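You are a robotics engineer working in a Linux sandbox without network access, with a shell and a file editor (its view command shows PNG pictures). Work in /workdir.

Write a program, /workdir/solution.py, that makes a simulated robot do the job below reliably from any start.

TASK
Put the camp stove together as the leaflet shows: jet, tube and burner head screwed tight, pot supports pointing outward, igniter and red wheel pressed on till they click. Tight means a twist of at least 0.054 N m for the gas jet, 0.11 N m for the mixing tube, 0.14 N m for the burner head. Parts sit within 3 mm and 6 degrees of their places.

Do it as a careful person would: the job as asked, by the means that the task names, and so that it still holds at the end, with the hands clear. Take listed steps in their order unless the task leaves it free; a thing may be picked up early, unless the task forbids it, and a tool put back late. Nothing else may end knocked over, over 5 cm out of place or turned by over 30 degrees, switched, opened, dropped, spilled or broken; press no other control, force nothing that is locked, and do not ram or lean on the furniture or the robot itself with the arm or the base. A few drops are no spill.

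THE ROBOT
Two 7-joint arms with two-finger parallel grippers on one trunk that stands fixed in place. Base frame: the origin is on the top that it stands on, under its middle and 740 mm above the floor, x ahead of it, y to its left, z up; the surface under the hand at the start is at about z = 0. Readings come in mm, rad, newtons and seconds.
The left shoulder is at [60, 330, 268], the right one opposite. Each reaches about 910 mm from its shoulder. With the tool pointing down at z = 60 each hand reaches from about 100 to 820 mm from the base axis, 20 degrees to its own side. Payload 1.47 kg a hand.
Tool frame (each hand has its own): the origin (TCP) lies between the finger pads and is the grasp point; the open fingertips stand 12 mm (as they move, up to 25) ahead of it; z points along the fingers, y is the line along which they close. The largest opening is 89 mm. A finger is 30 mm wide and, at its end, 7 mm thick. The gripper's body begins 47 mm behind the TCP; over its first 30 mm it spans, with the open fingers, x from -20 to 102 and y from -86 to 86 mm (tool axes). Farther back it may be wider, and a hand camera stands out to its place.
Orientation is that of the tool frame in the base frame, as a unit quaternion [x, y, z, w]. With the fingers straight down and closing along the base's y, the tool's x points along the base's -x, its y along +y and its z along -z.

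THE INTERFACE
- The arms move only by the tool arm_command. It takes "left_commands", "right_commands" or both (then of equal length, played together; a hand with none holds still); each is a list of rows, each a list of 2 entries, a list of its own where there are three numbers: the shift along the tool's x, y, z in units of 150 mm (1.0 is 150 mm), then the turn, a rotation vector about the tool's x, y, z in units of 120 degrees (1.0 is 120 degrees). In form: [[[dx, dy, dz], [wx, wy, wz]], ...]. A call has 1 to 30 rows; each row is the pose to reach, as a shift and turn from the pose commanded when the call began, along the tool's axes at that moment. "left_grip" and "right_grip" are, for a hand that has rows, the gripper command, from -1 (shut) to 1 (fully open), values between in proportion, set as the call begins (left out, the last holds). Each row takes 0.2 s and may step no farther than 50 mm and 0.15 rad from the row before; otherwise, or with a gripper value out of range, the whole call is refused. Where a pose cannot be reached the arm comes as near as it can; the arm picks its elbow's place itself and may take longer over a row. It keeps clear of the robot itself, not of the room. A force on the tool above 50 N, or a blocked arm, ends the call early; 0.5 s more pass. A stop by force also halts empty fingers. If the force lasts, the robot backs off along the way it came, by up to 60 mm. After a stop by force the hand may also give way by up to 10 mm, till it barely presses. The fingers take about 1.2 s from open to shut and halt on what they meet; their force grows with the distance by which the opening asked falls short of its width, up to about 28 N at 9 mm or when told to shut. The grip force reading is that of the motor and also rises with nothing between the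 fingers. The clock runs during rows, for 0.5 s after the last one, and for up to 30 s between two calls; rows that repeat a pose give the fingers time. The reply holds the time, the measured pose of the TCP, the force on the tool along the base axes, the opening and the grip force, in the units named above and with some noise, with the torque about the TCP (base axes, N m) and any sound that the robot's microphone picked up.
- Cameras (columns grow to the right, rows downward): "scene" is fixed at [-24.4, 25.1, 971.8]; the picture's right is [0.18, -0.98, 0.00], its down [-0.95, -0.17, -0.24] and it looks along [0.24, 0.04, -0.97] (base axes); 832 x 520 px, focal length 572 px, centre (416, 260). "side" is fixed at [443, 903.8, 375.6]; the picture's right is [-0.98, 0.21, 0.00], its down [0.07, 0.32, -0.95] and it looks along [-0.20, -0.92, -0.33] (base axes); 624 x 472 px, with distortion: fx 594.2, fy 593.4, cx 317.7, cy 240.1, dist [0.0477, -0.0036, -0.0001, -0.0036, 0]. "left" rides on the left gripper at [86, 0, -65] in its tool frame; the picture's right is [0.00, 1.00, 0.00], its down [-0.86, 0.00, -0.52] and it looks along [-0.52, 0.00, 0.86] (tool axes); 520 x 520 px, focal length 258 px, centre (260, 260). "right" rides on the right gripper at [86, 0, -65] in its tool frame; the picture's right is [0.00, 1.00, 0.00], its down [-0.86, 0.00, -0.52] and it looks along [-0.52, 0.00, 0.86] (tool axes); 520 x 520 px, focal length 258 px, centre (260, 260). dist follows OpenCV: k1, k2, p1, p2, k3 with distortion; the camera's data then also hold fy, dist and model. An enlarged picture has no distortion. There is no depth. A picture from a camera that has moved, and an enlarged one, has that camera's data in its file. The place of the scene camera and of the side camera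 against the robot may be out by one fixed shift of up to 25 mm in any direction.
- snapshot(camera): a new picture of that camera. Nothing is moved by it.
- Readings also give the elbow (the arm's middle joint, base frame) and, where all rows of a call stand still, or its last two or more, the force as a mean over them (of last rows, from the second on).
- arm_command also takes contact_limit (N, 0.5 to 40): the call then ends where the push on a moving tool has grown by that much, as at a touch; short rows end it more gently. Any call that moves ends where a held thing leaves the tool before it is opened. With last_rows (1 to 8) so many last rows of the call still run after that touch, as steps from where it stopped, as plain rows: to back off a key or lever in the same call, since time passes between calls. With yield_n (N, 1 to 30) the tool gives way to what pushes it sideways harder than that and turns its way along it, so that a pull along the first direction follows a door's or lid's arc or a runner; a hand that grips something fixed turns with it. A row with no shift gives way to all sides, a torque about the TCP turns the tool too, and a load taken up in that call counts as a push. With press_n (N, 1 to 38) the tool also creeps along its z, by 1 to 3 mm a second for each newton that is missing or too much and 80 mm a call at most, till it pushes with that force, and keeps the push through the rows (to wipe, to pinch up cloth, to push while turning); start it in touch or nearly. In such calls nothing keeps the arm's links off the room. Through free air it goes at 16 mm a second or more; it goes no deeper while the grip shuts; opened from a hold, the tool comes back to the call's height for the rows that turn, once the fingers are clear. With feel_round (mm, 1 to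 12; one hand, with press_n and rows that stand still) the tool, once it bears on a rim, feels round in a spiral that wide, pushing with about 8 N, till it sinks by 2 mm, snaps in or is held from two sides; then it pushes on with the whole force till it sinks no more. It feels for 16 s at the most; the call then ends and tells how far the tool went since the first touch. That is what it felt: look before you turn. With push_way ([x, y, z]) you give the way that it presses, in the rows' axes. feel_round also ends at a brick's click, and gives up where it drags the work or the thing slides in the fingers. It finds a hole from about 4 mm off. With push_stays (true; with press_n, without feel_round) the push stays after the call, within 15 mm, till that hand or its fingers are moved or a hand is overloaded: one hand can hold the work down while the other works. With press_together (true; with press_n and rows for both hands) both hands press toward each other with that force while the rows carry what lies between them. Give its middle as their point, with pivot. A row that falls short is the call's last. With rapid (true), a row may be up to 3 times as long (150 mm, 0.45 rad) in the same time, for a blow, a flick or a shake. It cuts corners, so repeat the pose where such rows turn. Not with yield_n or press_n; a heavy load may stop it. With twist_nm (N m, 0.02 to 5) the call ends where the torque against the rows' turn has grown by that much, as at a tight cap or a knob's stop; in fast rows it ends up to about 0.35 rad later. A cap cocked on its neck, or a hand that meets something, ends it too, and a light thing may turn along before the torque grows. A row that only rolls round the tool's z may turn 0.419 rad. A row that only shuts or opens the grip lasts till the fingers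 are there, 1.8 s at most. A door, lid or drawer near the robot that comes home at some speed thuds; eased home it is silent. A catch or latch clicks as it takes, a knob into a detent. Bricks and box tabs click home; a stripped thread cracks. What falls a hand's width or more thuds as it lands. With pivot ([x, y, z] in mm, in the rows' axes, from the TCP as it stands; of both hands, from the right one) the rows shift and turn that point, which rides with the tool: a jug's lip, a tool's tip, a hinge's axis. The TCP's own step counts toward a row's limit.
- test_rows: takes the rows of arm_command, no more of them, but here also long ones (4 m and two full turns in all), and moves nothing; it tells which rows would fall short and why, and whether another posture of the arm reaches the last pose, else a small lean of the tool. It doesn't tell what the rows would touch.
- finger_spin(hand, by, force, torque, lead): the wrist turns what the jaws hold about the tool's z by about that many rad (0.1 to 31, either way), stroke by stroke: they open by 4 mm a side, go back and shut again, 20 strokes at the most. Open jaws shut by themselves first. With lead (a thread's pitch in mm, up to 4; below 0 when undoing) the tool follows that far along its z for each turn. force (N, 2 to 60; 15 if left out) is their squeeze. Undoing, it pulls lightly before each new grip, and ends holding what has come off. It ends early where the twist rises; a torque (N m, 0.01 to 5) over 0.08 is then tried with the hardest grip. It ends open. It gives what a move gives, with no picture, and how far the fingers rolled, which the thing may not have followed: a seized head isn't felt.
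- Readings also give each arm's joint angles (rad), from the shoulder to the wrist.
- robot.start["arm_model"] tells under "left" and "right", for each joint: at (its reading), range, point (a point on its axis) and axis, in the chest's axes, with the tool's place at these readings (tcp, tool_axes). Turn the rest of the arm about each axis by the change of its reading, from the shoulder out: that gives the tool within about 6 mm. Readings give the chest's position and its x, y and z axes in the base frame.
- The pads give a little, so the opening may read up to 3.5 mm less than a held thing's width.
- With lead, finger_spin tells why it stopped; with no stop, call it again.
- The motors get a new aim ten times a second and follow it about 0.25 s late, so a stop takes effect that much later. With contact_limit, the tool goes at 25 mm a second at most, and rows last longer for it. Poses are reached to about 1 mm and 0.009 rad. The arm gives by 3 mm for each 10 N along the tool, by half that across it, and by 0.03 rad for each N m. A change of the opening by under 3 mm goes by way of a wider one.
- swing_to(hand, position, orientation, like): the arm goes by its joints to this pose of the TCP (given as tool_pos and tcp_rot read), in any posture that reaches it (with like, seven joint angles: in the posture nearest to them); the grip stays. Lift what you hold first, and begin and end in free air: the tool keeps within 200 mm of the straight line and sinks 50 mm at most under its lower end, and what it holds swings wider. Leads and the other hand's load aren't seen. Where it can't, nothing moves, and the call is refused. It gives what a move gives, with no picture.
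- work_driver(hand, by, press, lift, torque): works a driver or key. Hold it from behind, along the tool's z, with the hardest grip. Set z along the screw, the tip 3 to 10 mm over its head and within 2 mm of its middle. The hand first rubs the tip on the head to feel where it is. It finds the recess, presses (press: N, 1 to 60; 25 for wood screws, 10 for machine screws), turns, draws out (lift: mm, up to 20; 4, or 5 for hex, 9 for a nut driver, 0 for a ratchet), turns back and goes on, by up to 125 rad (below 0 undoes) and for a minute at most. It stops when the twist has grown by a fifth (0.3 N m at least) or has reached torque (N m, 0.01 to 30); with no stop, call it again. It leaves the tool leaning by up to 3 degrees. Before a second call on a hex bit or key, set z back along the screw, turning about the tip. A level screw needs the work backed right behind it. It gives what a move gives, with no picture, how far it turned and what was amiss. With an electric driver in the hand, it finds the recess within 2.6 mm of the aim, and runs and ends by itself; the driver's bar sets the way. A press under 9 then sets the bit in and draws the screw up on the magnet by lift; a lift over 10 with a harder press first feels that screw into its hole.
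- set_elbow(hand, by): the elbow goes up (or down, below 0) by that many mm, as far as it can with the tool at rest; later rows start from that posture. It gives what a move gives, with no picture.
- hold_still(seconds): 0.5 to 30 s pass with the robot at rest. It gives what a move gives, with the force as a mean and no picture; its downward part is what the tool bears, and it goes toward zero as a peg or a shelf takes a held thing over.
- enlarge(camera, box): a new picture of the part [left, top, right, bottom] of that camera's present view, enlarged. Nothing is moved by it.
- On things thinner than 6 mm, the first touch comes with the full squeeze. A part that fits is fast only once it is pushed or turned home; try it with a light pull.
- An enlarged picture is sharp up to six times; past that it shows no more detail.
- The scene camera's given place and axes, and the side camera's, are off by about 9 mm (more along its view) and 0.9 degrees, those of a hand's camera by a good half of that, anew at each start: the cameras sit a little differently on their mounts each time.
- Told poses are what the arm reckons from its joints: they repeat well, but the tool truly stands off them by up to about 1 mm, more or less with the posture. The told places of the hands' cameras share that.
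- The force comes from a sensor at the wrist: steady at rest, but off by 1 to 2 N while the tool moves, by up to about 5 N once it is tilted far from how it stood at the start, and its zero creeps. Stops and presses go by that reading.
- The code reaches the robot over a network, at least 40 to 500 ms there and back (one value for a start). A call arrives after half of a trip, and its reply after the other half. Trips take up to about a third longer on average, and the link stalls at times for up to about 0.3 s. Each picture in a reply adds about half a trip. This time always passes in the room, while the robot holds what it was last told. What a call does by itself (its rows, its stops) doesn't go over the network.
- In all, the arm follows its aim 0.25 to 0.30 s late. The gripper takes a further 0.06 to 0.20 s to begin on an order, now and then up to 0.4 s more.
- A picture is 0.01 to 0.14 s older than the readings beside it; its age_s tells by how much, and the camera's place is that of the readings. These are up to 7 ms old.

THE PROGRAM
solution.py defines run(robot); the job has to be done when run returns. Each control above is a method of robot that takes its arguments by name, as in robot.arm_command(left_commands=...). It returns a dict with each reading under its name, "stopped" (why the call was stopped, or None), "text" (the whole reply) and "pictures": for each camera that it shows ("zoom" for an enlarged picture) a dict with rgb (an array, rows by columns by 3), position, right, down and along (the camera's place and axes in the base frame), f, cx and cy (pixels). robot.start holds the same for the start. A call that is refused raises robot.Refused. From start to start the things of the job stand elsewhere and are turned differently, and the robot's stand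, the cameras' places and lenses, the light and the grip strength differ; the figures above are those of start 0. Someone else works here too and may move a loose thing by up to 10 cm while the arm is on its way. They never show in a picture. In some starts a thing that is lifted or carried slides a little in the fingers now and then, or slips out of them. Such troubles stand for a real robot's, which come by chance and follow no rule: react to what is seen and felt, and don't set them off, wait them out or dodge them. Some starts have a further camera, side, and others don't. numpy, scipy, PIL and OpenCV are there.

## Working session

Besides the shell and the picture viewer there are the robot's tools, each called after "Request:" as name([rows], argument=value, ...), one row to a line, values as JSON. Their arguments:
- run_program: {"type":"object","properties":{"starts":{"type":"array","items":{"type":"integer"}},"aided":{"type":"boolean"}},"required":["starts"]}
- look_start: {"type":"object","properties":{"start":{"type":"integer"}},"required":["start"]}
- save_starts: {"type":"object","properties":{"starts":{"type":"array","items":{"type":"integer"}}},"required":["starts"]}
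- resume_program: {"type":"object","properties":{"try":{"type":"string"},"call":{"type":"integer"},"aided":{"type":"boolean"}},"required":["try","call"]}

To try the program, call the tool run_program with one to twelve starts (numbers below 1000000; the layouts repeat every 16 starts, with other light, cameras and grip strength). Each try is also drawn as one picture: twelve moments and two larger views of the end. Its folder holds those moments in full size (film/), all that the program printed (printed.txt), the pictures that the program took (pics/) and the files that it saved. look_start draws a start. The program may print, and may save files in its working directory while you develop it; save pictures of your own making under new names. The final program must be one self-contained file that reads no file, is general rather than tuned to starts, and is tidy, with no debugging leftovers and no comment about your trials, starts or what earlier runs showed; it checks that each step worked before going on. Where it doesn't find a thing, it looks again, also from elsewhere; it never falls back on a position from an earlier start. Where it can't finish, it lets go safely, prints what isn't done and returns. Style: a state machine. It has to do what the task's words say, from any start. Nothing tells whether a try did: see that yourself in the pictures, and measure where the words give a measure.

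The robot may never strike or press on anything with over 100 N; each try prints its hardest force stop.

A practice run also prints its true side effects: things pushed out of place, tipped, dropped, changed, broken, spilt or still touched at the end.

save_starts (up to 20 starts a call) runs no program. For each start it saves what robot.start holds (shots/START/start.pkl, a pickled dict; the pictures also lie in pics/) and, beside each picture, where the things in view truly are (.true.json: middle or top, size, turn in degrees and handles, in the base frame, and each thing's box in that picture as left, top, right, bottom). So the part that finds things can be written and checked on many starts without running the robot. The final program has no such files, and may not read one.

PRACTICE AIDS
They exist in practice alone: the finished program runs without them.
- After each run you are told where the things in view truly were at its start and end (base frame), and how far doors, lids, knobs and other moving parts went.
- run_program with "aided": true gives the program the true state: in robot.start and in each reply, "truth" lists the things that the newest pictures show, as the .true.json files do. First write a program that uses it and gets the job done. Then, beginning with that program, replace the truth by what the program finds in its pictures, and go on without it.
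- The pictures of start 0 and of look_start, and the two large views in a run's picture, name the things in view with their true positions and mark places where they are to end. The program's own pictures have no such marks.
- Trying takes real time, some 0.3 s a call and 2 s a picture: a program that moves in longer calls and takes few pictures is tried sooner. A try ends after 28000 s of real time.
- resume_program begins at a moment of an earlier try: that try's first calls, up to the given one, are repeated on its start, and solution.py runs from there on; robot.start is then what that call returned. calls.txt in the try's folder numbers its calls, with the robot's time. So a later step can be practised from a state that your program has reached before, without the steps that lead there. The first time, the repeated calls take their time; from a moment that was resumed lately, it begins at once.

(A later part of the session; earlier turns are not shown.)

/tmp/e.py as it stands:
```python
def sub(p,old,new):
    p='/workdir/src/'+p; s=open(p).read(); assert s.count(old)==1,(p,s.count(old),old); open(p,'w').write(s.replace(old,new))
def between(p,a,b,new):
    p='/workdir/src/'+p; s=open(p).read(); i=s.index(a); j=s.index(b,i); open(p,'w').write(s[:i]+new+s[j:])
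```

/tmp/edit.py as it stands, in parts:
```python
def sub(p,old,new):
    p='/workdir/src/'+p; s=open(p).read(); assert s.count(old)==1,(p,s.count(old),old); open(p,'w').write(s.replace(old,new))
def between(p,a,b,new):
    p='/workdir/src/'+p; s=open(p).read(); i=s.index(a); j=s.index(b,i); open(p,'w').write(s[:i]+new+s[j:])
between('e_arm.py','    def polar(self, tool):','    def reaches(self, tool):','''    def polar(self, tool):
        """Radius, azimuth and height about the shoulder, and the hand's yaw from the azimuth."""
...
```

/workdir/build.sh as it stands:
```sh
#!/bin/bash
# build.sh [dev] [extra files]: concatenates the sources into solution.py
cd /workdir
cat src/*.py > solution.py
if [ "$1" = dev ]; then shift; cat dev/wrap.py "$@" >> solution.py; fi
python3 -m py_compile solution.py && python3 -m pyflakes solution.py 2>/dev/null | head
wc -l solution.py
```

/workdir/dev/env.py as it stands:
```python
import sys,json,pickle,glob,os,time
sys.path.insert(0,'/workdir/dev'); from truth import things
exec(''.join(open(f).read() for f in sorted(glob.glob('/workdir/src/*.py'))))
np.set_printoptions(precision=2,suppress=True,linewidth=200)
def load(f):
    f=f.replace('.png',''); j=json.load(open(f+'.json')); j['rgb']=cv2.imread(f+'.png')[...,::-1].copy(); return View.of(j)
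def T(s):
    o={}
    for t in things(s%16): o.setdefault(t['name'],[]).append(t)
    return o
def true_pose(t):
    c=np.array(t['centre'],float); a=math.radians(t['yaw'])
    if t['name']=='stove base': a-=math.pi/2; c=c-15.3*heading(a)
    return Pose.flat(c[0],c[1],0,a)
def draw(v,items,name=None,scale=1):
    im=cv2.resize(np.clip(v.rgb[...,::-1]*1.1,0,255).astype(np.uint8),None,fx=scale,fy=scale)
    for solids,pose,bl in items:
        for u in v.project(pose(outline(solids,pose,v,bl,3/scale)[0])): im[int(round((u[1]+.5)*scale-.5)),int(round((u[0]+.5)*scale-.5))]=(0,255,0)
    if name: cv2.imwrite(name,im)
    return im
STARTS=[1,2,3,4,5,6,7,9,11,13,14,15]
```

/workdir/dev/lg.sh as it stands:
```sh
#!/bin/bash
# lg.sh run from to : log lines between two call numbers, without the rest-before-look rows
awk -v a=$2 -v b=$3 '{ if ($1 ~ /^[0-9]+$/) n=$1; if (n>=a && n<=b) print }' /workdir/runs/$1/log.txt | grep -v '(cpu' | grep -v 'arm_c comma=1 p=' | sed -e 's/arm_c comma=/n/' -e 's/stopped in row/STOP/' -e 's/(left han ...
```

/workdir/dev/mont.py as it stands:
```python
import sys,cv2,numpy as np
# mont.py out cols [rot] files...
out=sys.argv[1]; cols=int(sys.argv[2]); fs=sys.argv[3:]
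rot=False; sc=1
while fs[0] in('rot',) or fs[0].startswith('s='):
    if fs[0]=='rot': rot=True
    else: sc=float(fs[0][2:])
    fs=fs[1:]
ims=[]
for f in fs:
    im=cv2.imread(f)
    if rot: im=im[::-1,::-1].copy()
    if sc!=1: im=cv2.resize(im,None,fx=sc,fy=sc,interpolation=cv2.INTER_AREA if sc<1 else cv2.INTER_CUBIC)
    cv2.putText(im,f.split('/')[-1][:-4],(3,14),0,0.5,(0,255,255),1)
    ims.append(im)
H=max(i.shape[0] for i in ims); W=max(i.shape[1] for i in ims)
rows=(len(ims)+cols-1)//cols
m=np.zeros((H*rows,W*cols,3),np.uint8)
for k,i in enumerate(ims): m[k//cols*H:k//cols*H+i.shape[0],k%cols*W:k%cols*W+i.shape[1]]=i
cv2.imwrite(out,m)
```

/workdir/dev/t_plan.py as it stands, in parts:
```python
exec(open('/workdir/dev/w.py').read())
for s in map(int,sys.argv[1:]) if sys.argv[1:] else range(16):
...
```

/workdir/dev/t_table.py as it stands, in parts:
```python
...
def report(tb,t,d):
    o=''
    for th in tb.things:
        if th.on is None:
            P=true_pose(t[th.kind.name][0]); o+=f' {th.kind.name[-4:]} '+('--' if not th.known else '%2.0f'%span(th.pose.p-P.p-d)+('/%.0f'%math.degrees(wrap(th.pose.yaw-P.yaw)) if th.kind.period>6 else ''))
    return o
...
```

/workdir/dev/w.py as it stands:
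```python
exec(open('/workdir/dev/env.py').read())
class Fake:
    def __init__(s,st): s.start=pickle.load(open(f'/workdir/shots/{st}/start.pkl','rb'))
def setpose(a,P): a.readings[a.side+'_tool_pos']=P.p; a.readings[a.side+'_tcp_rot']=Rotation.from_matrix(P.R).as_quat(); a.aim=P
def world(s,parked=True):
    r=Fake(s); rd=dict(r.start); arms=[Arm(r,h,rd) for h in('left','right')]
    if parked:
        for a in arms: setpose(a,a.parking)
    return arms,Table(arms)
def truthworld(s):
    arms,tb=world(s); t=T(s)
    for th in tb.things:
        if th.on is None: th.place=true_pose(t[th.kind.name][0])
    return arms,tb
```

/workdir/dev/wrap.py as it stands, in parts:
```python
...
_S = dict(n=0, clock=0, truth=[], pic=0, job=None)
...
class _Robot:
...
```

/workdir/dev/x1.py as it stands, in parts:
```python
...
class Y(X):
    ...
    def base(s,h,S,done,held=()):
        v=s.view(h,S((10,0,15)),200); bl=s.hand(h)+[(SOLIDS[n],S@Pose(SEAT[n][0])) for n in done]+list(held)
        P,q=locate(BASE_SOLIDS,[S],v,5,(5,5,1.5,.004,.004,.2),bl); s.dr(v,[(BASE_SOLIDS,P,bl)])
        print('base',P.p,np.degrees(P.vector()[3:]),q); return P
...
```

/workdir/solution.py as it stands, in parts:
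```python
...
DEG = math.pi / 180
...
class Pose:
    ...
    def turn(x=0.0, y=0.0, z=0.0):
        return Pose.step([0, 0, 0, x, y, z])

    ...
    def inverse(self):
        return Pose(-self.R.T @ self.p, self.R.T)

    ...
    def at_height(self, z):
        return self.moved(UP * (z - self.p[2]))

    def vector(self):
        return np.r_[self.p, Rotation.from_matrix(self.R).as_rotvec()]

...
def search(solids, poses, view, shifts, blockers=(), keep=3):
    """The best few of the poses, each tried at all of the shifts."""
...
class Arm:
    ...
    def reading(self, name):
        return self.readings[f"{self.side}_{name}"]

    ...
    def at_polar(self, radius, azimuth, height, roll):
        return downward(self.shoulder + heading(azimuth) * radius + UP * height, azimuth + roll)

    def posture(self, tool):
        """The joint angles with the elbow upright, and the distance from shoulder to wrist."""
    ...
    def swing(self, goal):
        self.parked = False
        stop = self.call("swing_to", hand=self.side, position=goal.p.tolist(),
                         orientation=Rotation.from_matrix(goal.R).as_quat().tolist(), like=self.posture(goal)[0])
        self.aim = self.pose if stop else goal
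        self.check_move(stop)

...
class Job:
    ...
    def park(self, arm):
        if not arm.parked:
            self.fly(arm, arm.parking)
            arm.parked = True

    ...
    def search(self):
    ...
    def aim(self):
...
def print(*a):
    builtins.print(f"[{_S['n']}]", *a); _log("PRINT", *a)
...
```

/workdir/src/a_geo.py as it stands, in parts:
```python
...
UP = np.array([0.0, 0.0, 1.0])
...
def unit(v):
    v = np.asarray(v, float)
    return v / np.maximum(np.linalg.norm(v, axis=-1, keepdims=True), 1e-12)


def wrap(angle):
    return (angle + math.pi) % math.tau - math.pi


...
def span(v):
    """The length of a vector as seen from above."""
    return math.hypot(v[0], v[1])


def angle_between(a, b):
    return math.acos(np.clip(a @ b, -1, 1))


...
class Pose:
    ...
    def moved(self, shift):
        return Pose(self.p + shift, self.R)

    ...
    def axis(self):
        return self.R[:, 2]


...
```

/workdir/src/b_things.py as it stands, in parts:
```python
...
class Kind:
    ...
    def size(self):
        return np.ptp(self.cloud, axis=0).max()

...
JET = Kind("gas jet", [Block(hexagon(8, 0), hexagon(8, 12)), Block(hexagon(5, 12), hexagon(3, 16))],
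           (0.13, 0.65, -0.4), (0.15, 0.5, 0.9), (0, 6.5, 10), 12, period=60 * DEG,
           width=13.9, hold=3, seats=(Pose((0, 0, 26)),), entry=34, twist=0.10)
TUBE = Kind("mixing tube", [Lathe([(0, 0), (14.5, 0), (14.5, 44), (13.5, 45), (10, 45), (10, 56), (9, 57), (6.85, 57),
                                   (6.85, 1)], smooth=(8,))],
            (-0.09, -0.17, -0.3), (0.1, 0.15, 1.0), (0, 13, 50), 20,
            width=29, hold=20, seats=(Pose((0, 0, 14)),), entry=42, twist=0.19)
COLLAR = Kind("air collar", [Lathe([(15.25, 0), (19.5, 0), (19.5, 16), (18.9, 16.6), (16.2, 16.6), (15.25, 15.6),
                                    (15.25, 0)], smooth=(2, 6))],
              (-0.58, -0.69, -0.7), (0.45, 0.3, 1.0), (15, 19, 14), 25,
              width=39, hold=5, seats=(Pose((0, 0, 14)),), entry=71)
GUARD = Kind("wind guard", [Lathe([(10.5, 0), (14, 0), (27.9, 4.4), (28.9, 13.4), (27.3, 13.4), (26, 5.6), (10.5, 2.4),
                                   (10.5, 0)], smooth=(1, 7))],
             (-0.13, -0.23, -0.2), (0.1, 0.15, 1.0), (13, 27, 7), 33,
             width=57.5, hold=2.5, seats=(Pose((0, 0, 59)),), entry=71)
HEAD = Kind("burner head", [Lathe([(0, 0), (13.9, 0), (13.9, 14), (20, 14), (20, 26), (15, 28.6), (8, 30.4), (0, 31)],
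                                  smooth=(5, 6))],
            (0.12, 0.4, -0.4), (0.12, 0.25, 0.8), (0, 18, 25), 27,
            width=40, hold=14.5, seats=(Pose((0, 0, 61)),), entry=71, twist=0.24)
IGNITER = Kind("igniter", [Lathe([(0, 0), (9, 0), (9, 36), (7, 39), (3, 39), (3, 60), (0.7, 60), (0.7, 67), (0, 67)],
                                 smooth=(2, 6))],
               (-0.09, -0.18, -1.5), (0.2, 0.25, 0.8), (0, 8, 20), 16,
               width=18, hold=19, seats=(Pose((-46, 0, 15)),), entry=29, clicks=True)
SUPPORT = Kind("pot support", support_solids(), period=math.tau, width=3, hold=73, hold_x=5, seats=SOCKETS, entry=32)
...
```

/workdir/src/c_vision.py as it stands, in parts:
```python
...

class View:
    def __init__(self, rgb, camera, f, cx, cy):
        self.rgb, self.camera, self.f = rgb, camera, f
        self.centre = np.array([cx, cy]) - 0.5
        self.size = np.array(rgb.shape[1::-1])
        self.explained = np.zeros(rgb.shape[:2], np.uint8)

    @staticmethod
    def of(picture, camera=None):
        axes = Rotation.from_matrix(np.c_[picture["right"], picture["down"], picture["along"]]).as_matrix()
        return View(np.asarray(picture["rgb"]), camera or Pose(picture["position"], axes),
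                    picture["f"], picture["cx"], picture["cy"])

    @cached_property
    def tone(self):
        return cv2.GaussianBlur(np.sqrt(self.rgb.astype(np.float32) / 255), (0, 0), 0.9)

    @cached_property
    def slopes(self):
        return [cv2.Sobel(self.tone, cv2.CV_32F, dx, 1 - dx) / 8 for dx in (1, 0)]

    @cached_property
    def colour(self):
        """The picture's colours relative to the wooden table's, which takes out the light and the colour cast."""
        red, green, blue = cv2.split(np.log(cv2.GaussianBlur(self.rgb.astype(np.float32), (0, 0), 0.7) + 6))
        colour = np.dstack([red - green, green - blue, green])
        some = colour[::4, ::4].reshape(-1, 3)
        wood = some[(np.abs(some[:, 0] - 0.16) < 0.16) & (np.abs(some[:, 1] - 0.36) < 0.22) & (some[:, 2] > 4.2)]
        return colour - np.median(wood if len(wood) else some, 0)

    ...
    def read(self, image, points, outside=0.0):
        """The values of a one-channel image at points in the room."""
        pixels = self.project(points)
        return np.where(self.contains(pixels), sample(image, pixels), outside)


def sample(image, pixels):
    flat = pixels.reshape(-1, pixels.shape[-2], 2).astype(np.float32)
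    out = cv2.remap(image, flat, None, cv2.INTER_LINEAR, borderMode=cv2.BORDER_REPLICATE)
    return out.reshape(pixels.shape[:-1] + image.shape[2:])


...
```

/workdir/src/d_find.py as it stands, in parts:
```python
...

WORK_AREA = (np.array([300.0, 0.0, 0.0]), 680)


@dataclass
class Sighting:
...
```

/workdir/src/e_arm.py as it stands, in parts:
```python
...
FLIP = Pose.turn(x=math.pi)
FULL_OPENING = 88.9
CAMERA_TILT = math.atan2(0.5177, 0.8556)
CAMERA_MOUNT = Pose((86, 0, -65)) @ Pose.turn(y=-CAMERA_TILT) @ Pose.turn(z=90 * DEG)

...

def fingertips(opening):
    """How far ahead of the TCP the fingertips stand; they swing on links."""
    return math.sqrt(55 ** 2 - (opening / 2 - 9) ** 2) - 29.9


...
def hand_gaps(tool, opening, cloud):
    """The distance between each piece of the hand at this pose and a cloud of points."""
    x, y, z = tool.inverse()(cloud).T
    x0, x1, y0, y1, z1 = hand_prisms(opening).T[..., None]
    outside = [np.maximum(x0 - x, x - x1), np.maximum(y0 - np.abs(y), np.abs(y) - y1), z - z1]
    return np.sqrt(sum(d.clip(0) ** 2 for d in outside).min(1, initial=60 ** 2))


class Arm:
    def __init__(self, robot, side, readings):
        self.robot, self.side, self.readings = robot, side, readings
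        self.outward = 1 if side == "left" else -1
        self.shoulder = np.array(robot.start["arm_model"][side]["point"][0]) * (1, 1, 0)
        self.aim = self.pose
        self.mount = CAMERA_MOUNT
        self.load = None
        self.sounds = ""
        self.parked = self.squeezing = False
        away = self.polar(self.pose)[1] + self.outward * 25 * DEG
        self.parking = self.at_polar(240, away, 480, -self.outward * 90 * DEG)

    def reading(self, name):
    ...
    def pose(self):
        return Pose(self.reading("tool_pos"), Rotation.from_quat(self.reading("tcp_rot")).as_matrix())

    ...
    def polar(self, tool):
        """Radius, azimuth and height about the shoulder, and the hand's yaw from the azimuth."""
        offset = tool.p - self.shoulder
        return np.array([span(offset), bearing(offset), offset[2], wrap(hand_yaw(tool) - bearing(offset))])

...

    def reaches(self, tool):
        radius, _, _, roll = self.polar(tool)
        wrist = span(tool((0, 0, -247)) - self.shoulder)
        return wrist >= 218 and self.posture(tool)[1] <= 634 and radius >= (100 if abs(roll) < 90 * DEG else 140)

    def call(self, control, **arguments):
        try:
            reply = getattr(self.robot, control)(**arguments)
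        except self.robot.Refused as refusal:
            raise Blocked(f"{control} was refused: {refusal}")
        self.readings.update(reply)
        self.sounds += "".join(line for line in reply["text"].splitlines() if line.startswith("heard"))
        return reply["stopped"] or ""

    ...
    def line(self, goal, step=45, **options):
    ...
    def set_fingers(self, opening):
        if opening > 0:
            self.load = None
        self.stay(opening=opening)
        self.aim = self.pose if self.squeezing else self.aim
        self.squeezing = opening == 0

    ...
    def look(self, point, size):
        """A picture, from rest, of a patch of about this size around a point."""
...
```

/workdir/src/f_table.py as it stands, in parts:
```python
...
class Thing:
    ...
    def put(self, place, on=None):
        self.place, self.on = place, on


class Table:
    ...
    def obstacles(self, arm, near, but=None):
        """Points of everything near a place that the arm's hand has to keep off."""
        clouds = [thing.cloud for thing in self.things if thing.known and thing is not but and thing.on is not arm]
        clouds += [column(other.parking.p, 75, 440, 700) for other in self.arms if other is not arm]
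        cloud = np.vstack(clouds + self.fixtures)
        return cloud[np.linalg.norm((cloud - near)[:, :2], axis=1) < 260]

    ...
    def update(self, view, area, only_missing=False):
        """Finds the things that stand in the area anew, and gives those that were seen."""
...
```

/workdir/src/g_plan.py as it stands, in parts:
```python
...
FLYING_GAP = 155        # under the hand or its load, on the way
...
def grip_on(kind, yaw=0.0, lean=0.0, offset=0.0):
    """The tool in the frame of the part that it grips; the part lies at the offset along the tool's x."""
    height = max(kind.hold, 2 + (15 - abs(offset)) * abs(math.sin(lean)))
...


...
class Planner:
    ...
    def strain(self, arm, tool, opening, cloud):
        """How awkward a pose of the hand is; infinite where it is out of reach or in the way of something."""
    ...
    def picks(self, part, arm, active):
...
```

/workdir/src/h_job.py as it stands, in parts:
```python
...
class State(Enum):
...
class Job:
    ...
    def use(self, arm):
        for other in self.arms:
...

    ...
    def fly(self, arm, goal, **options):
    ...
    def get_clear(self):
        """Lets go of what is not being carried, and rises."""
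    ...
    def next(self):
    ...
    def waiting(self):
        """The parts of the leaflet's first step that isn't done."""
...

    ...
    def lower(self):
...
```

```bash
cd /workdir && cat > dev/x3.py <<'E'

def run(robot):
    job = Job(robot)
    L, R = job.arms
    for a in job.arms: job.park(a)
    def descend(arm, top, lean, radius, roll, az):
        goal = arm.at_polar(radius, az * DEG, top, roll * DEG) @ Pose.turn(y=lean * DEG)
        try:
            arm.swing(goal)
        except Blocked as e:
            return "X"
        rows = []
        zs = list(range(top - 20, 9, -10))
        for z in zs:
            way = (arm.aim.inverse() @ goal.at_height(z)).vector()
            rows.append([(way[:3] / 150).tolist(), (way[3:] / (120 * DEG)).tolist()])
        text = robot.test_rows(**{f"{arm.side}_commands": rows})["text"]
        dq = np.abs(np.array(arm.reading("joint angles")) - arm.posture(goal)[0]).max() / DEG
        if "every row" in text: return f"ok({dq:.0f})"
        import re
        k = int(re.search(r"\(row (\d+)", text).group(1))
        why = re.search(r"\(row \d+: ([^;]*)", text).group(1)
        return f"z{zs[k-1]}:{why[-14:].replace(' ','_')}({dq:.0f})"
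    for lean, rolls in ((0, (0, 60, -60, 120, -120, 160)), (-10, (0, 45, -45)), (-17, (0, 45, -45)), (-24, (0, 45, -45)), (-31, (0, 45, -45)), (17, (160, -140)), (24, (160, -140))):
        for roll in rolls:
            out = []
            for radius in range(230 + int(-abs(lean) * 3), 89, -15):
                out.append(f"{radius}:" + descend(L, 230, lean, radius, roll, -20))
                if "ok" not in out[-1] and len(out) > 1 and "ok" not in out[-2]: break
            print(lean, roll, " ".join(out))
    for lean in (60, 70, 85):
        for roll in (0, 30, 60, 90, 120, 150, -90):
            print(lean, roll, " ".join(f"{radius}:" + descend(L, 260, lean, radius, roll, -20) for radius in ((500, 600) if roll < 40 else (280, 380, 500))))
E
cat src/*.py dev/x3.py > solution.py
```

```text
(no output)
```

Request:
run_program(starts=[13])

```text
start 13: the program ran to its end; ended at 333 s after 325 calls; force stops 2, the hardest at 75 N; side effects: none; picture: runs/021_start13/film.png
truly, at the start (base frame, mm): stove base middle [427.0, -194.0, 17.0], turned -43.0 degrees; air collar middle [79.0, -211.0, 9.0], turned 11.0 degrees; wind guard middle [183.0, -331.0, 7.0], turned 63.0 degrees; pot support middle [485.0, -567.0, 56.0], turned -8.0 degrees; pot support middle [492.0, -520.0, 56.0], turned -8.0 degrees; pot support middle [499.0, -472.0, 56.0], turned -8.0 degrees; pot support middle [506.0, -425.0, 56.0], turned -8.0 degrees; gas jet middle [347.0, -337.0, 8.0], turned -46.0 degrees; mixing tube middle [323.0, 3.0, 29.0], turned 157.0 degrees; burner head middle [252.0, -106.0, 16.0], turned 176.0 degrees; igniter middle [586.0, -403.0, 31.0], turned 59.0 degrees; valve wheel middle [727.0, -383.0, 9.0], turned 59.0 degrees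; leaflet middle [609.0, -14.0, 133.0], turned -56.0 degrees; slotted rest middle [495.0, -496.0, 14.0], turned -8.0 degrees; peg block middle [515.0, -317.0, 11.0], turned -45.0 degrees
truly, at the end (base frame, mm): stove base middle [426.0, -194.0, 17.0], turned -43.0 degrees; air collar middle [79.0, -211.0, 9.0], turned 11.0 degrees; wind guard middle [183.0, -331.0, 7.0], turned 63.0 degrees; pot support middle [485.0, -567.0, 56.0], turned -8.0 degrees; pot support middle [492.0, -520.0, 56.0], turned -8.0 degrees; pot support middle [499.0, -472.0, 56.0], turned -8.0 degrees; pot support middle [506.0, -425.0, 56.0], turned -8.0 degrees; gas jet middle [347.0, -337.0, 8.0], turned -46.0 degrees; mixing tube middle [323.0, 3.0, 29.0], turned 157.0 degrees; burner head middle [252.0, -106.0, 16.0], turned 176.0 degrees; igniter middle [586.0, -403.0, 31.0], turned 59.0 degrees; valve wheel middle [727.0, -383.0, 9.0], turned 59.0 degrees
0 0 230:ok(1) 215:ok(1) 200:ok(1) 185:ok(1) 170:z30:_the_shoulder)(1) 155:z70:_the_shoulder)(0)
0 60 230:ok(1) 215:ok(1) 200:ok(1) 185:ok(1) 170:z30:_the_shoulder)(0) 155:z70:_the_shoulder)(1)
0 -60 230:ok(1) 215:ok(1) 200:ok(1) 185:ok(1) 170:z30:_the_shoulder)(1) 155:z70:_the_shoulder)(1)
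0 120 230:ok(0) 215:ok(0) 200:ok(0) 185:ok(1) 170:z30:_the_shoulder)(1) 155:z70:_the_shoulder)(1)
0 -120 230:ok(1) 215:ok(1) 200:ok(1) 185:ok(1) 170:z30:_the_shoulder)(1) 155:z70:_the_shoulder)(0)
0 160 230:ok(1) 215:ok(1) 200:z30:_the_shoulder)(1) 185:z80:_the_shoulder)(1)
-10 0 200:ok(0) 185:ok(0) 170:ok(0) 155:ok(0) 140:ok(0) 125:z30:_the_shoulder)(0) 110:z110:e_robot's_body(0)
-10 45 200:ok(0) 185:ok(1) 170:ok(1) 155:ok(0) 140:z30:e_robot's_body(0) 125:z110:e_robot's_body(0)
-10 -45 200:ok(0) 185:ok(0) 170:ok(1) 155:ok(0) 140:z20:e_robot's_body(0) 125:z50:_the_shoulder)(1)
-17 0 179:ok(0) 164:ok(0) 149:ok(0) 134:ok(0) 119:ok(0) 104:ok(0)
-17 45 179:ok(1) 164:ok(0) 149:ok(1) 134:ok(0) 119:z90:e_robot's_body(0) 104:X
-17 -45 179:ok(0) 164:ok(1) 149:ok(1) 134:ok(1) 119:z90:e_robot's_body(1) 104:X
-24 0 158:ok(1) 143:ok(1) 128:ok(1) 113:ok(1) 98:ok(0)
-24 45 158:ok(0) 143:ok(1) 128:z90:e_robot's_body(0) 113:z170:e_robot's_body(0)
-24 -45 158:ok(1) 143:ok(1) 128:ok(1) 113:z90:e_robot's_body(0) 98:X
-31 0 137:ok(1) 122:ok(0) 107:ok(0) 92:ok(0)
-31 45 137:ok(0) 122:z90:e_robot's_body(0) 107:z210:e_robot's_body(0)
-31 -45 137:ok(0) 122:z90:e_robot's_body(1) 107:z210:e_robot's_body(1)
17 160 179:ok(2) 164:ok(2) 149:ok(4) 134:z170:e_robot's_body(4) 119:z210:e_robot's_body(4)
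17 -140 179:ok(0) 164:ok(1) 149:ok(2) 134:ok(3) 119:z110:e_robot's_body(4) 104:z210:e_robot's_body(3)
24 160 158:ok(3) 143:ok(4) 128:z100:e_robot's_body(4) 113:z190:e_robot's_body(4)
24 -140 158:ok(2) 143:ok(3) 128:ok(4) 113:z170:e_robot's_body(3) 98:X
60 0 500:ok(180) 600:ok(180)
60 30 500:X 600:ok(2)
60 60 280:ok(4) 380:ok(2) 500:ok(2)
60 90 280:ok(3) 380:ok(1) 500:ok(0)
60 120 280:ok(2) 380:ok(0) 500:ok(3)
60 150 280:ok(0) 380:ok(2) 500:X
60 -90 500:X 600:X
70 0 500:ok(19) 600:ok(1)
70 30 500:ok(3) 600:ok(2)
70 60 280:ok(4) 380:ok(1) 500:ok(3)
70 90 280:ok(7) 380:ok(3) 500:ok(0)
70 120 280:ok(1) 380:ok(1) 500:ok(1)
70 150 280:ok(3) 380:ok(1) 500:X
70 -90 500:X 600:X
85 0 500:ok(85) 600:X
85 30 500:ok(0) 600:ok(0)
85 60 280:ok(4) 380:ok(4) 500:ok(0)
85 90 280:ok(9) 380:ok(1) 500:ok(3)
85 120 280:ok(2) 380:ok(2) 500:ok(3)
85 150 280:ok(1) 380:ok(3) 500:X
85 -90 500:X 600:X
```

```bash
cd /workdir && grep -v "s swing_to$\|s test_rows$" runs/021_start13/calls.txt | head; tail -45 runs/021_start13/calls.txt | tr '\n' ';' | cut -c1-1500; ls runs/021_start13/film; python3 dev/mont.py /tmp/m.png 2 s=0.6 $(ls runs/021_start13/film/* | tail -5 | head -4)
```

```text
274 276.4 s swing_to;275 276.7 s test_rows;276 278.2 s swing_to;277 278.5 s test_rows;278 279.9 s swing_to;279 280.2 s test_rows;280 281.9 s swing_to;281 282.2 s test_rows;282 284.2 s swing_to;283 284.5 s test_rows;284 286.1 s swing_to;285 286.4 s test_rows;286 290.5 s swing_to;287 292.1 s swing_to;288 297.0 s swing_to;289 297.4 s test_rows;290 299.6 s swing_to;291 301.9 s swing_to;292 302.2 s test_rows;293 303.7 s swing_to;294 304.0 s test_rows;295 308.8 s swing_to;296 309.1 s test_rows;297 310.4 s swing_to;298 310.7 s test_rows;299 312.1 s swing_to;300 312.4 s test_rows;301 314.2 s swing_to;302 314.5 s test_rows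;303 316.0 s swing_to;304 316.2 s test_rows;305 317.7 s swing_to;306 318.1 s test_rows;307 319.7 s swing_to;308 320.0 s test_rows;309 321.5 s swing_to;310 321.8 s test_rows;311 323.7 s swing_to;312 324.0 s test_rows;313 325.8 s swing_to;314 326.1 s test_rows;315 327.7 s swing_to;316 328.0 s test_rows;317 331.7 s swing_to;318 333.3 s swing_to;
00_0s.png
01_20s.png
02_42s.png
03_61s.png
04_89s.png
05_105s.png
06_132s.png
07_156s.png
08_199s.png
09_236s.png
10_297s.png
11_333s.png
```

View /tmp/m.png

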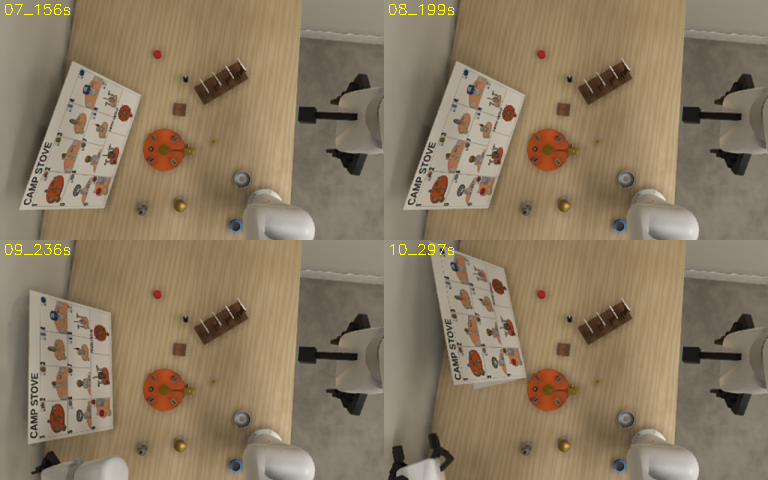

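```bash
cd /workdir && export OMP_NUM_THREADS=1 OPENBLAS_NUM_THREADS=1 && cat /tmp/e.py - > /tmp/edit.py <<'E'
between('e_arm.py','    def reaches(self, tool):','    def call(self','''    def reaches(self, tool):
        radius, _, _, roll = self.polar(tool)
        flange = span(tool((0, 0, -247)) - self.shoulder)
        if flange < (192 if abs(roll) < 135 * DEG else 215) or radius < min(145, 100 + abs(roll) / DEG):
            return False
        joints, stretch = self.posture(tool)
        return stretch <= 634 and (lean_of(tool) < STEEP or joints[5] > 45 * DEG and abs(joints[6]) < 168 * DEG)

''')
sub('e_arm.py','def fingertips(opening):','''def lean_of(tool):
    return angle_between(tool.axis, -UP)


def fingertips(opening):''')
sub('e_arm.py','FULL_OPENING = 88.9\n','FULL_OPENING = 88.9\nSTEEP = 40 * DEG        # a hand that leans by less counts as pointing down\n')
sub('e_arm.py','''        away = self.polar(self.pose)[1] + self.outward * 25 * DEG
        self.parking = self.at_polar(240, away, 480, -self.outward * 90 * DEG)
''','''        self.park_at(self.polar(self.pose)[1] + self.outward * 25 * DEG)

    def park_at(self, azimuth):
        self.parking = self.at_polar(240, azimuth, 480, -self.outward * 90 * DEG)
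        self.parked = False

    def park_away_from(self, point):
        while span(self.parking.p - point) < 240 and self.outward * self.polar(self.parking)[1] < 80 * DEG:
            self.park_at(self.polar(self.parking)[1] + self.outward * 10 * DEG)
''')
sub('e_arm.py','self.parked = self.squeezing = False','self.squeezing = False')
between('c_vision.py','        some = colour[::4, ::4]','    @cached_property\n    def bare','''        rows, columns = np.mgrid[0:self.size[1]:4, 0:self.size[0]:4].reshape(2, -1)
        some = colour[rows, columns]
        rays = np.c_[np.c_[columns, rows] - self.centre, np.full(len(rows), self.f)] @ self.camera.R.T
        spots = self.camera.p + rays * self.camera.p[2] / np.maximum(-rays[:, 2:], 1e-3)
        wooden = (np.abs(some[:, 0] - 0.16) < 0.16) & (np.abs(some[:, 1] - 0.36) < 0.22) & (some[:, 2] > 4.2)
        weights = (wooden + 1e-6) / (1 + (np.linalg.norm(spots - WORK_AREA[0], axis=1) / 300) ** 6)
        return colour - [weighted_median(channel, weights) for channel in some.T]

''')
sub('c_vision.py','def sample(image, pixels):','''def weighted_median(values, weights):
    order = values.argsort()
    return values[order[np.searchsorted(weights[order].cumsum(), weights.sum() / 2)]]


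def sample(image, pixels):''')
sub('d_find.py','WORK_AREA = (np.array([300.0, 0.0, 0.0]), 680)\n\n\n','')
sub('c_vision.py','class View:','WORK_AREA = (np.array([300.0, 0.0, 0.0]), 680)\n\n\nclass View:')
E
python3 /tmp/edit.py && cat > dev/t_scene.py <<'E'
exec(open('/workdir/dev/w.py').read())
def report(tb,t,d):
    o=''
    for th in tb.things:
        if th.on is None:
            P=true_pose(t[th.kind.name][0]); o+=f' {th.kind.name[-4:]} '+('--' if not th.known else '%2.0f'%span(th.pose.p-P.p-d)+('/%.0f'%math.degrees(wrap(th.pose.yaw-P.yaw)) if th.kind.period>6 else '')+('F' if th.pose.axis[2]<0.9 else ''))
    return o
for d in sorted(glob.glob(sys.argv[1])):
    s=int(d.split('start')[1]); arms,tb=world(s%16); t0=time.time(); t=T(s)
    v=load(sorted(glob.glob(f'{d}/pics/*_scene.png'))[1])
    tb.update(v,WORK_AREA); e=tb.base.pose.p-true_pose(t['stove base'][0]).p if tb.base.known else 0
    print(s,report(tb,t,e),'%.1fs'%(time.time()-t0),flush=True)
E
(python3 dev/t_scene.py 'runs/019*' > /tmp/a.txt &  python3 dev/t_plan.py > /tmp/b.txt; wait); cat /tmp/a.txt /tmp/b.txt; python3 -c "
import json,glob
print(json.load(open(glob.glob('shots/0/pics/000_scene.true.json')[0])))" | cut -c1-600
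```

```text
100  flet  4/0 base  0/1 rest  3/0 lock  2 head  2 uard  2 heel  3 llar  2 tube  2 iter  1  jet  2 4.1s
101  flet  2/0 base  0/0 rest  1/1 lock  1 head  0 uard  3 heel  1 llar  2 tube -- iter  1  jet  3 3.9s
102  flet  3/-0 base  0/1 rest  5/1 lock  5 head  4 uard  5 heel  3 llar  4 tube  5 iter  1  jet  1 4.0s
103  flet  3/1 base  0/0 rest  2/0 lock  1 head  3 uard  4 heel  2 llar  3 tube  2 iter  5  jet  1 3.8s
104  flet  5/-1 base  0/-1 rest  2/-1 lock  1 head  3 uard  5 heel  2 llar  3 tube -- iter  3  jet  1 3.5s
105  flet  4/0 base  0/1 rest  3/1 lock  1 head  1 uard  3 heel  1 llar  2 tube  3 iter  3  jet  2 3.6s
109  flet  1/-0 base  0/-0 rest  4/-0 lock  3 head  2 uard  2 heel  3 llar  1 tube  3 iter  3  jet  3 3.4s
110  flet  9/0 base  0/-0 rest  8/-0 lock  8 head  4 uard  4 heel 11 llar  1 tube  5 iter  8  jet  4 3.5s
112  flet  6/0 base  0/-3 rest  3/-1 lock  2 head  3 uard  6 heel  3 llar  4 tube  4 iter  1  jet  6 3.5s
113  flet 11/-1 base  0/-0 rest  8/-179 lock  5 head  7 uard 11 heel  8 llar -- tube  9 iter  9  jet  7 4.0s
114  flet 13/-0 base  0/1 rest  3/-0 lock  4 head  6 uard 11 heel  6 llar  9 tube  7 iter  8  jet  5 5.0s
115  flet  4/1 base  0/0 rest  4/1 lock  2 head  4 uard  7 heel  6 llar  6 tube  7 iter  4  jet  4 4.2s
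 0 | jet l/17 34 g6 |tube l 14 |llar l 13 |uard l 10 |head l 15 |iter r/24 30 |port r 11 |port r 9 |port r 18 |port r 17 |heel l 20 11.9s
 1 | jet l 23 |tube l 12 |llar l/24 29 |uard l 8 |head l 17 |iter l 17 |port r/8 20 |port r 11 |port r 10 |port r 15 |heel r/10 19 9.6s
 2 | jet l 27 g7 |tube l 13 |llar l 16 |uard l 9 |head l/24 79 RELAY |iter r 70 RELAY |port r/8 21 |port r 15 |port r 21 |port l/8 20 |heel l 12 9.7s
 3 | jet l/10 24 |tube l 15 |llar l 13 |uard l/10 17 |head l 16 |iter l 18 |port r/8 20 |port r/8 15 |port r/8 16 |port r/8 14 |heel r/17 27 7.2s
 4 | jet l/17 30 |tube l/17 24 |llar l 13 |uard l 9 |head l 17 |iter l 17 |port r 15 |port r 10 |port r 15 |port r 19 |heel r 13 11.9s
 5 | jet r 27 g8 |tube l 18 |llar l 13 |uard l 10 |head l 16 |iter l/17 23 |port r 14 |port r 10 |port r 13 |port l 17 R |heel l 15 10.6s
 6 | jet r/10 28 |tube r 12 |llar r 13 |uard r/10 15 |head r 14 |iter r 16 |port r 10 |port r 9 |port r 11 |port r 10 |heel r 14 10.0s
 7 | jet l/10 26 |tube l 13 |llar l 15 |uard l 8 |head l 21 |iter r 26 |port r 10 |port r 10 |port r 11 |port l/8 17 |heel l 13 10.9s
 8 | jet l 19 |tube l/24 28 |llar l 14 |uard l 8 |head l 15 |iter l 16 |port r/15 24 |port r/8 16 |port r 10 |port r 8 |heel r 13 10.9s
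 9 | jet l 21 |tube l 13 |llar l 13 |uard l/10 14 |head l 16 |iter l 20 |port r 14 |port r 14 |port l/8 22 |port l/8 17 R |heel l 12 11.3s
10 | jet l 17 |tube l/10 20 |llar l 13 |uard l 9 |head l/10 25 |iter l 20 S |port r 15 |port r 10 |port r 9 |port r 8 |heel r 16 11.1s
11 | jet l/17 30 |tube l/10 20 |llar l 13 |uard l 7 |head l 17 |iter l 16 |port r 14 |port r 9 |port r 11 |port r 15 |heel r 18 9.9s
12 | jet l 18 |tube l 13 |llar l/24 30 |uard l/10 14 |head l 14 |iter r 22 |port r 10 |port r 10 |port r 11 |port r 11 |heel r 14 10.8s
13 | jet r 22 |tube r 12 |llar r/17 26 |uard r/17 18 |head r 15 |iter r 19 |port r 10 |port r 9 |port r 11 |port r 12 S |heel r 18 8.0s
14 | jet l 18 |tube l 13 |llar l 14 |uard l/10 15 |head l 14 |iter l 20 |port r/15 31 |port r/22 32 |port r 16 |port r/12 16 |heel r/24 78 RELAY 9.2s
15 | jet l 22 |tube l 12 |llar l 14 |uard l/10 14 |head l 15 |iter l 17 |port r/8 20 |port r 11 |port r 10 |port r 8 |heel r 15 10.7s
{'time_s': 0.0, 'things': [{'name': 'stove base', 'centre': [238.0, 104.0, 17.0], 'size': [150.0, 181.0, 34.0], 'yaw': 110.0, 'tilt': 0, 'foot_top_z': [0.0, 34.0], 'box': [350, 204, 435, 305]}, {'name': 'air collar', 'centre': [398.0, 201.0, 9.0], 'size': [39.0, 39.0, 17.0], 'yaw': 167.0, 'tilt': 0, 'foot_top_z': [0.0, 17.0], 'box': [345, 152, 367, 174]}, {'name': 'wind guard', 'centre': [486.0, 376.0, 7.0], 'size': [58.0, 58.0, 13.0], 'yaw': 162.0, 'tilt': 0, 'foot_top_z': [0.0, 13.0], 'box': [259, 90, 291, 119]}, {'name': 'pot support', 'centre': [191.0, -145.0, 56.0], 'size': [53.0, 3.0, 92
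```

```bash
cd /workdir && export OMP_NUM_THREADS=1 OPENBLAS_NUM_THREADS=1 && cat > /tmp/t.py <<'E'
exec(open('/workdir/dev/w.py').read())
arms,tb=truthworld(2); pl=Planner(tb)
for th in tb.things:
    if th.kind in (JET,TUBE,COLLAR,GUARD,HEAD): th.put(th.kind.seats[0],tb.base)
ig=[t for t in tb.things if t.kind is IGNITER][0]; a=arms[0]
cloud=tb.obstacles(a,tb.base.pose.p,but=ig)
for lean,off in [(0,0),(0,5),(0,-5),(0,8),(10,-6),(10,0),(10,6),(-10,6),(-10,0),(-10,-6),(17,-6),(17,0),(17,6)]:
    out=[]
    for yaw in range(0,360,15):
        tool=tb.base.pose@IGNITER.seats[0]@grip_on(IGNITER,yaw*DEG,lean*DEG,off)
        g=np.min([hand_gaps(tool.moved(UP*z),26,cloud) for z in range(0,50,5)],0)
        if g[:3].min()>1.0 and g[3:].min()>3: out.append(f"y{yaw}:r{a.polar(tool)[3]/DEG:.0f},g{g[:3].min():.1f}/{g[3:].min():.0f},{'R' if a.reaches(tool) else '-'}")
    print(lean,off,*out)
print(pl.picks(ig,a,a)[-1:] and [ (p.cost,lean_of(p.tool)/DEG) for p in pl.picks(ig,a,a)])
E
python3 /tmp/t.py
```

```text
0 0 y0:r-38,g1.2/16,R y180:r142,g1.2/20,-
0 5 y0:r-39,g5.7/15,R y15:r-23,g1.7/15,R y345:r-54,g1.7/15,R
0 -5 y165:r126,g1.7/21,R y180:r141,g5.7/22,- y195:r157,g1.7/21,-
0 8 y0:r-39,g7.0/15,- y15:r-24,g4.7/15,- y345:r-55,g4.7/15,R
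10 -6
10 0 y0:r-38,g5.1/18,- y15:r-23,g1.0/20,- y345:r-54,g1.0/24,-
10 6 y0:r-40,g6.9/15,- y15:r-24,g7.0/14,- y30:r-8,g2.4/23,- y330:r-71,g2.4/23,- y345:r-55,g7.0/23,-
-10 6
-10 0 y165:r126,g1.0/28,- y180:r142,g5.1/18,- y195:r157,g1.0/20,-
-10 -6 y150:r109,g2.4/28,- y165:r125,g7.0/31,- y180:r140,g6.9/15,- y195:r156,g7.0/14,-
17 -6
17 0 y0:r-39,g5.6/7,- y345:r-54,g1.8/29,-
17 6 y0:r-40,g7.6/6,- y330:r-71,g2.5/27,- y345:r-56,g7.1/28,-
[(np.float64(92.86214612781629), 16.99999999999999)]
```

```bash
cd /workdir && dev/lg.sh 019_start112 196 215 170; dev/lg.sh 019_start101 42 54 170; dev/lg.sh 019_start101 444 451 170; cat > dev/x4.py <<'E'

def run(robot):
    import json
    job = _S['job'] = Job(_Robot(robot))
    rng = np.random.default_rng(int(abs(robot.start["left_tool_pos"][0]) * 10))
    state = State.SURVEY
    while state is not State.APPROACH:
        state = getattr(job, state.name.lower())()
    records = []
    for n in range(11):
        state = job.next()
        try:
            for _ in range(8):
                if state in (State.CARRY, State.INSPECT): break
                state = getattr(job, state.name.lower())()
        except Blocked as e:
            print("blocked", e); job.get_clear()
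        if state is not State.CARRY:
            job.waiting()[0].done = True; continue
        arm, part = job.arm, job.part
        try:
            top = arm.aim.at_height(FLYING_GAP + arm.pose.p[2] - part.cloud[:, 2].min())
            arm.line(top)
            way = (job.table.base.pose.p - top.p) * (1, 1, 0)
            if rng.random() < 0.8: 
                t = rng.random()
                with suppress(Blocked): arm.line(top.moved(way * t))
            arm.load = None; part.put(None); part.done = True
            at = arm.aim.p.copy()
            with suppress(Blocked): arm.line(arm.aim.moved(unit(way) * 60), step=20, opening=part.kind.width + 10)
            arm.squeezing = False
            arm.set_fingers(FULL_OPENING)
            job.park(arm)
            before = [t for t in _S['truth'] if t['name'] == part.kind.name]
            rep = job.robot.snapshot(camera="scene"); 
            ts = [t for t in rep['truth'] if t['name'] == part.kind.name]
            if part.kind is SUPPORT:
                ts = [t for t in ts if abs(t['centre'][2] - 56) > 5 and all(np.linalg.norm(np.subtract(t['centre'], r['truth']['centre'])) > 5 for r in records)]
            if not ts:
                print(part.kind.name, "not in view; dropped at", at); continue
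            t = ts[0]; c = np.array(t['centre'], float)
            print(part.kind.name, c, "tilt", t['tilt'], "yaw", t['yaw'], "travelled %.0f" % span(c - at), "from base %.0f" % span(c - job.table.base.pose.p))
            records.append(dict(truth=t, scene=_S['n'], looks=[], base=job.table.base.pose.vector().tolist()))
            if c[2] < -20: continue
            for a in sorted(job.arms, key=lambda a: abs(span(c - a.shoulder) - 400)):
                radius, az, _, _ = a.polar(Pose(c))
                poses = [a.at_polar(radius, az, 70 + c[2], r * DEG) for r in (0, 60, -60, 120, -120)]
                poses = [p for p in poses if job.planner.strain(a, p, 89, job.table.obstacles(a, c)) < 50]
                if not poses: continue
                job.use(a)
                for z in (200, poses[0].p[2]):
                    job.fly(a, poses[0].at_height(z))
                    v = a.look(c, 360 if z == 200 else 1.2 * part.kind.size + 24)
                    name = f"drop_{len(records)}_{int(z)}"
                    cv2.imwrite(name + ".png", v.rgb[..., ::-1])
                    records[-1]['looks'].append(dict(name=name, camera=v.camera.vector().tolist(), f=v.f, c=(v.centre + .5).tolist(), tool=a.pose.vector().tolist(), side=a.side))
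                break
        except Blocked as e:
            print("blocked", e); job.get_clear()
    json.dump(records, open("drops.json", "w"))
    for a in job.arms: job.park(a)
E
./build.sh dev dev/x4.py
```

```text
 197 t=348 l n2 conta=8 p=[486.6 375.9 23.7] yaw=-90 tilt=0.3 F=[0. -0.2 0.2] Tz=0.000 w=71.4 j7=-96 j3=-1 
 198 t=350 l n1 grip=-1.0 p=[486.3 375.9 23.7] yaw=-90 tilt=0.3 F=[0. -0.3 0.6] Tz=0.010 w=56.2 j7=-96 j3=-1 
 199 t=352 l n5 p=[486.2 376.2 53.9] yaw=-90 tilt=0.3 F=[0. -0.2 -0.1] Tz=0.000 w=56.2 j7=-96 j3=-1 
 [201] fit wind guard q=0.90 p=[486.3 375.8 29.9] yaw=-0.0 tilt=0.1 moved=[0.2 -0.4 -0.4] ERR=[0.4 -0.2 0.6]
== CARRY wind guard effort=5
 202 t=355 l n3 p=[486.4 376. 180.2] yaw=-90 tilt=0.3 F=[-0.1 0. 0.2] Tz=0.000 w=55.9 j7=-96 j3=-1 
 203 t=356 l swing p=[485.4 372.6 180.5] yaw=-90 tilt=0.3 F=[-0.3 -0.6 0.4] Tz=0.010 w=0.0 j7=-96 j3=-1 stopped the held thing left the tool; the commanded pose is now th
PRINT carry: the wind guard has left the fingers
== RECOVER wind guard effort=6
 204 t=358 l n1 grip=-0.82 p=[485.6 374. 180.7] yaw=-90 tilt=0.3 F=[-0.1 -0.2 0.4] Tz=-0.010 w=8.0 j7=-96 j3=-1 
 206 t=361 l n1 grip=1.0 p=[485.3 374. 199.7] yaw=-90 tilt=0.1 F=[0. -0.2 0.1] Tz=0.000 w=88.9 j7=-96 j3=-1 
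 [208] seen: wind guard [469. 392.8] ERR=[1. -0.2 -0.3] | missing: []
== NEXT wind guard effort=7
== APPROACH wind guard effort=8
 pick wind guard left cost=7.1 p=[469. 392.8 23.9] r=414 roll=-99 lean=0
 209 t=364 l n1 grip=1.0 p=[468.7 393.3 199.2] yaw=-90 tilt=0.2 F=[-0.2 0. 0.3] Tz=-0.010 w=88.9 j7=-99 j3=-2 
 [211] seen: wind guard [468.8 393. ] ERR=[0.8 0. -0.3] | missing: []
== AIM wind guard effort=9
 pick wind guard left cost=7.0 p=[468.8 393. 23.9] r=414 roll=-99 lean=0
 212 t=368 l n4 grip=0.61 p=[469.1 393.5 56.7] yaw=-90 tilt=0.3 F=[-0.3 0.1 0.4] Tz=0.000 w=71.8 j7=-99 j3=-3 
 [214] fit wind guard q=0.96 p=[468.4 392.8 0. ] yaw=0.0 tilt=0.0 moved=[-0.4 -0.2 0. ] ERR=[0.4 -0.2 -0.3]
 pick wind guard left cost=7.0 p=[468.4 392.8 23.9] r=413 roll=-99 lean=0
== GRASP wind guard effort=10
 42 t=72 l n2 p=[324.9 -39. 29.1] yaw=75 tilt=10.1 F=[0.8 0.7 -0.3] Tz=-0.020 w=28.5 j7=110 j3=3 
 43 t=74 l n1 grip=-1.0 p=[324.9 -38.9 28.9] yaw=75 tilt=10.1 F=[0.6 0.5 -0.2] Tz=-0.020 w=14.1 j7=110 j3=3 
 44 t=75 l n5 p=[324.8 -39.1 58.8] yaw=75 tilt=10.1 F=[-0.1 0.3 -0.7] Tz=0.000 w=14.1 j7=112 j3=3 
 [46] fit gas jet q=0.95 p=[324.9 -37.2 30.2] yaw=104.5 tilt=0.3 moved=[-0.2 1. 0.3] ERR=[-0.1 0.9 0.2]
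== CARRY gas jet effort=9
 47 t=78 l n3 p=[324.3 -38.9 184. ] yaw=75 tilt=10.1 F=[0.3 0.4 -0.4] Tz=0.000 w=14.1 j7=119 j3=2 
 48 t=81 l swing p=[290.2 135.9 183.4] yaw=74 tilt=9.6 F=[0.1 0.3 -0.1] Tz=0.000 w=14.1 j7=106 j3=-8 
 49 t=82 l n3 p=[290.9 136.3 81.1] yaw=74 tilt=9.8 F=[0. 0.5 0.2] Tz=0.010 w=14.1 j7=99 j3=-10 
 [51] fit gas jet q=0.45 p=[290.1 133.1 48.1] yaw=103.8 tilt=1.3 moved=[-1.2 -5.1 -4.4] ERR=[0.1 -4.7 -3.9]
 [53] fit gas jet q=0.53 p=[291.1 141.1 53.1] yaw=104.0 tilt=7.5 moved=[1. 2.9 14.7] ERR=[0.8 2.1 1. ]
 [55] fit stove base q=0.87 p=[290.3 138.3 -0. ] yaw=179.3 tilt=0.1 moved=[-0.3 -0.1 -0. ] ERR=[0. 0.5 1.2]
== LOWER gas jet effort=10
 446 t=664 l n15 conta=5 p=[338.2 137.4 93. ] yaw=13 tilt=16.7 F=[0.1 0.8 0.5] Tz=0.010 w=17.1 j7=32 j3=3 STOP 14 touch
PRINT lower: the igniter met something on the way down
== RECOVER igniter effort=28
 447 t=666 l n6 p=[337. 137.6 199.6] yaw=13 tilt=16.4 F=[-0.3 0.5 -0.4] Tz=0.010 w=17.1 j7=35 j3=3 
== CARRY igniter effort=29
 448 t=667 l n4 p=[337.6 136.6 154.1] yaw=-16 tilt=15.9 F=[-0.2 0.2 -0.4] Tz=-0.010 w=17.1 j7=13 j3=5 
 [450] fit igniter q=0.92 p=[335.8 137.1 106. ] yaw=14.4 tilt=0.1 moved=[0. -0. -2.9] ERR=[-0.2 0.1 2.5]
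 [452] fit stove base q=0.92 p=[289.3 137.8 -0.3] yaw=179.1 tilt=0.0 moved=[-0. -0. -0.3] ERR=[1. 0. 1.]
== LOWER igniter effort=30
1863 solution.py
```

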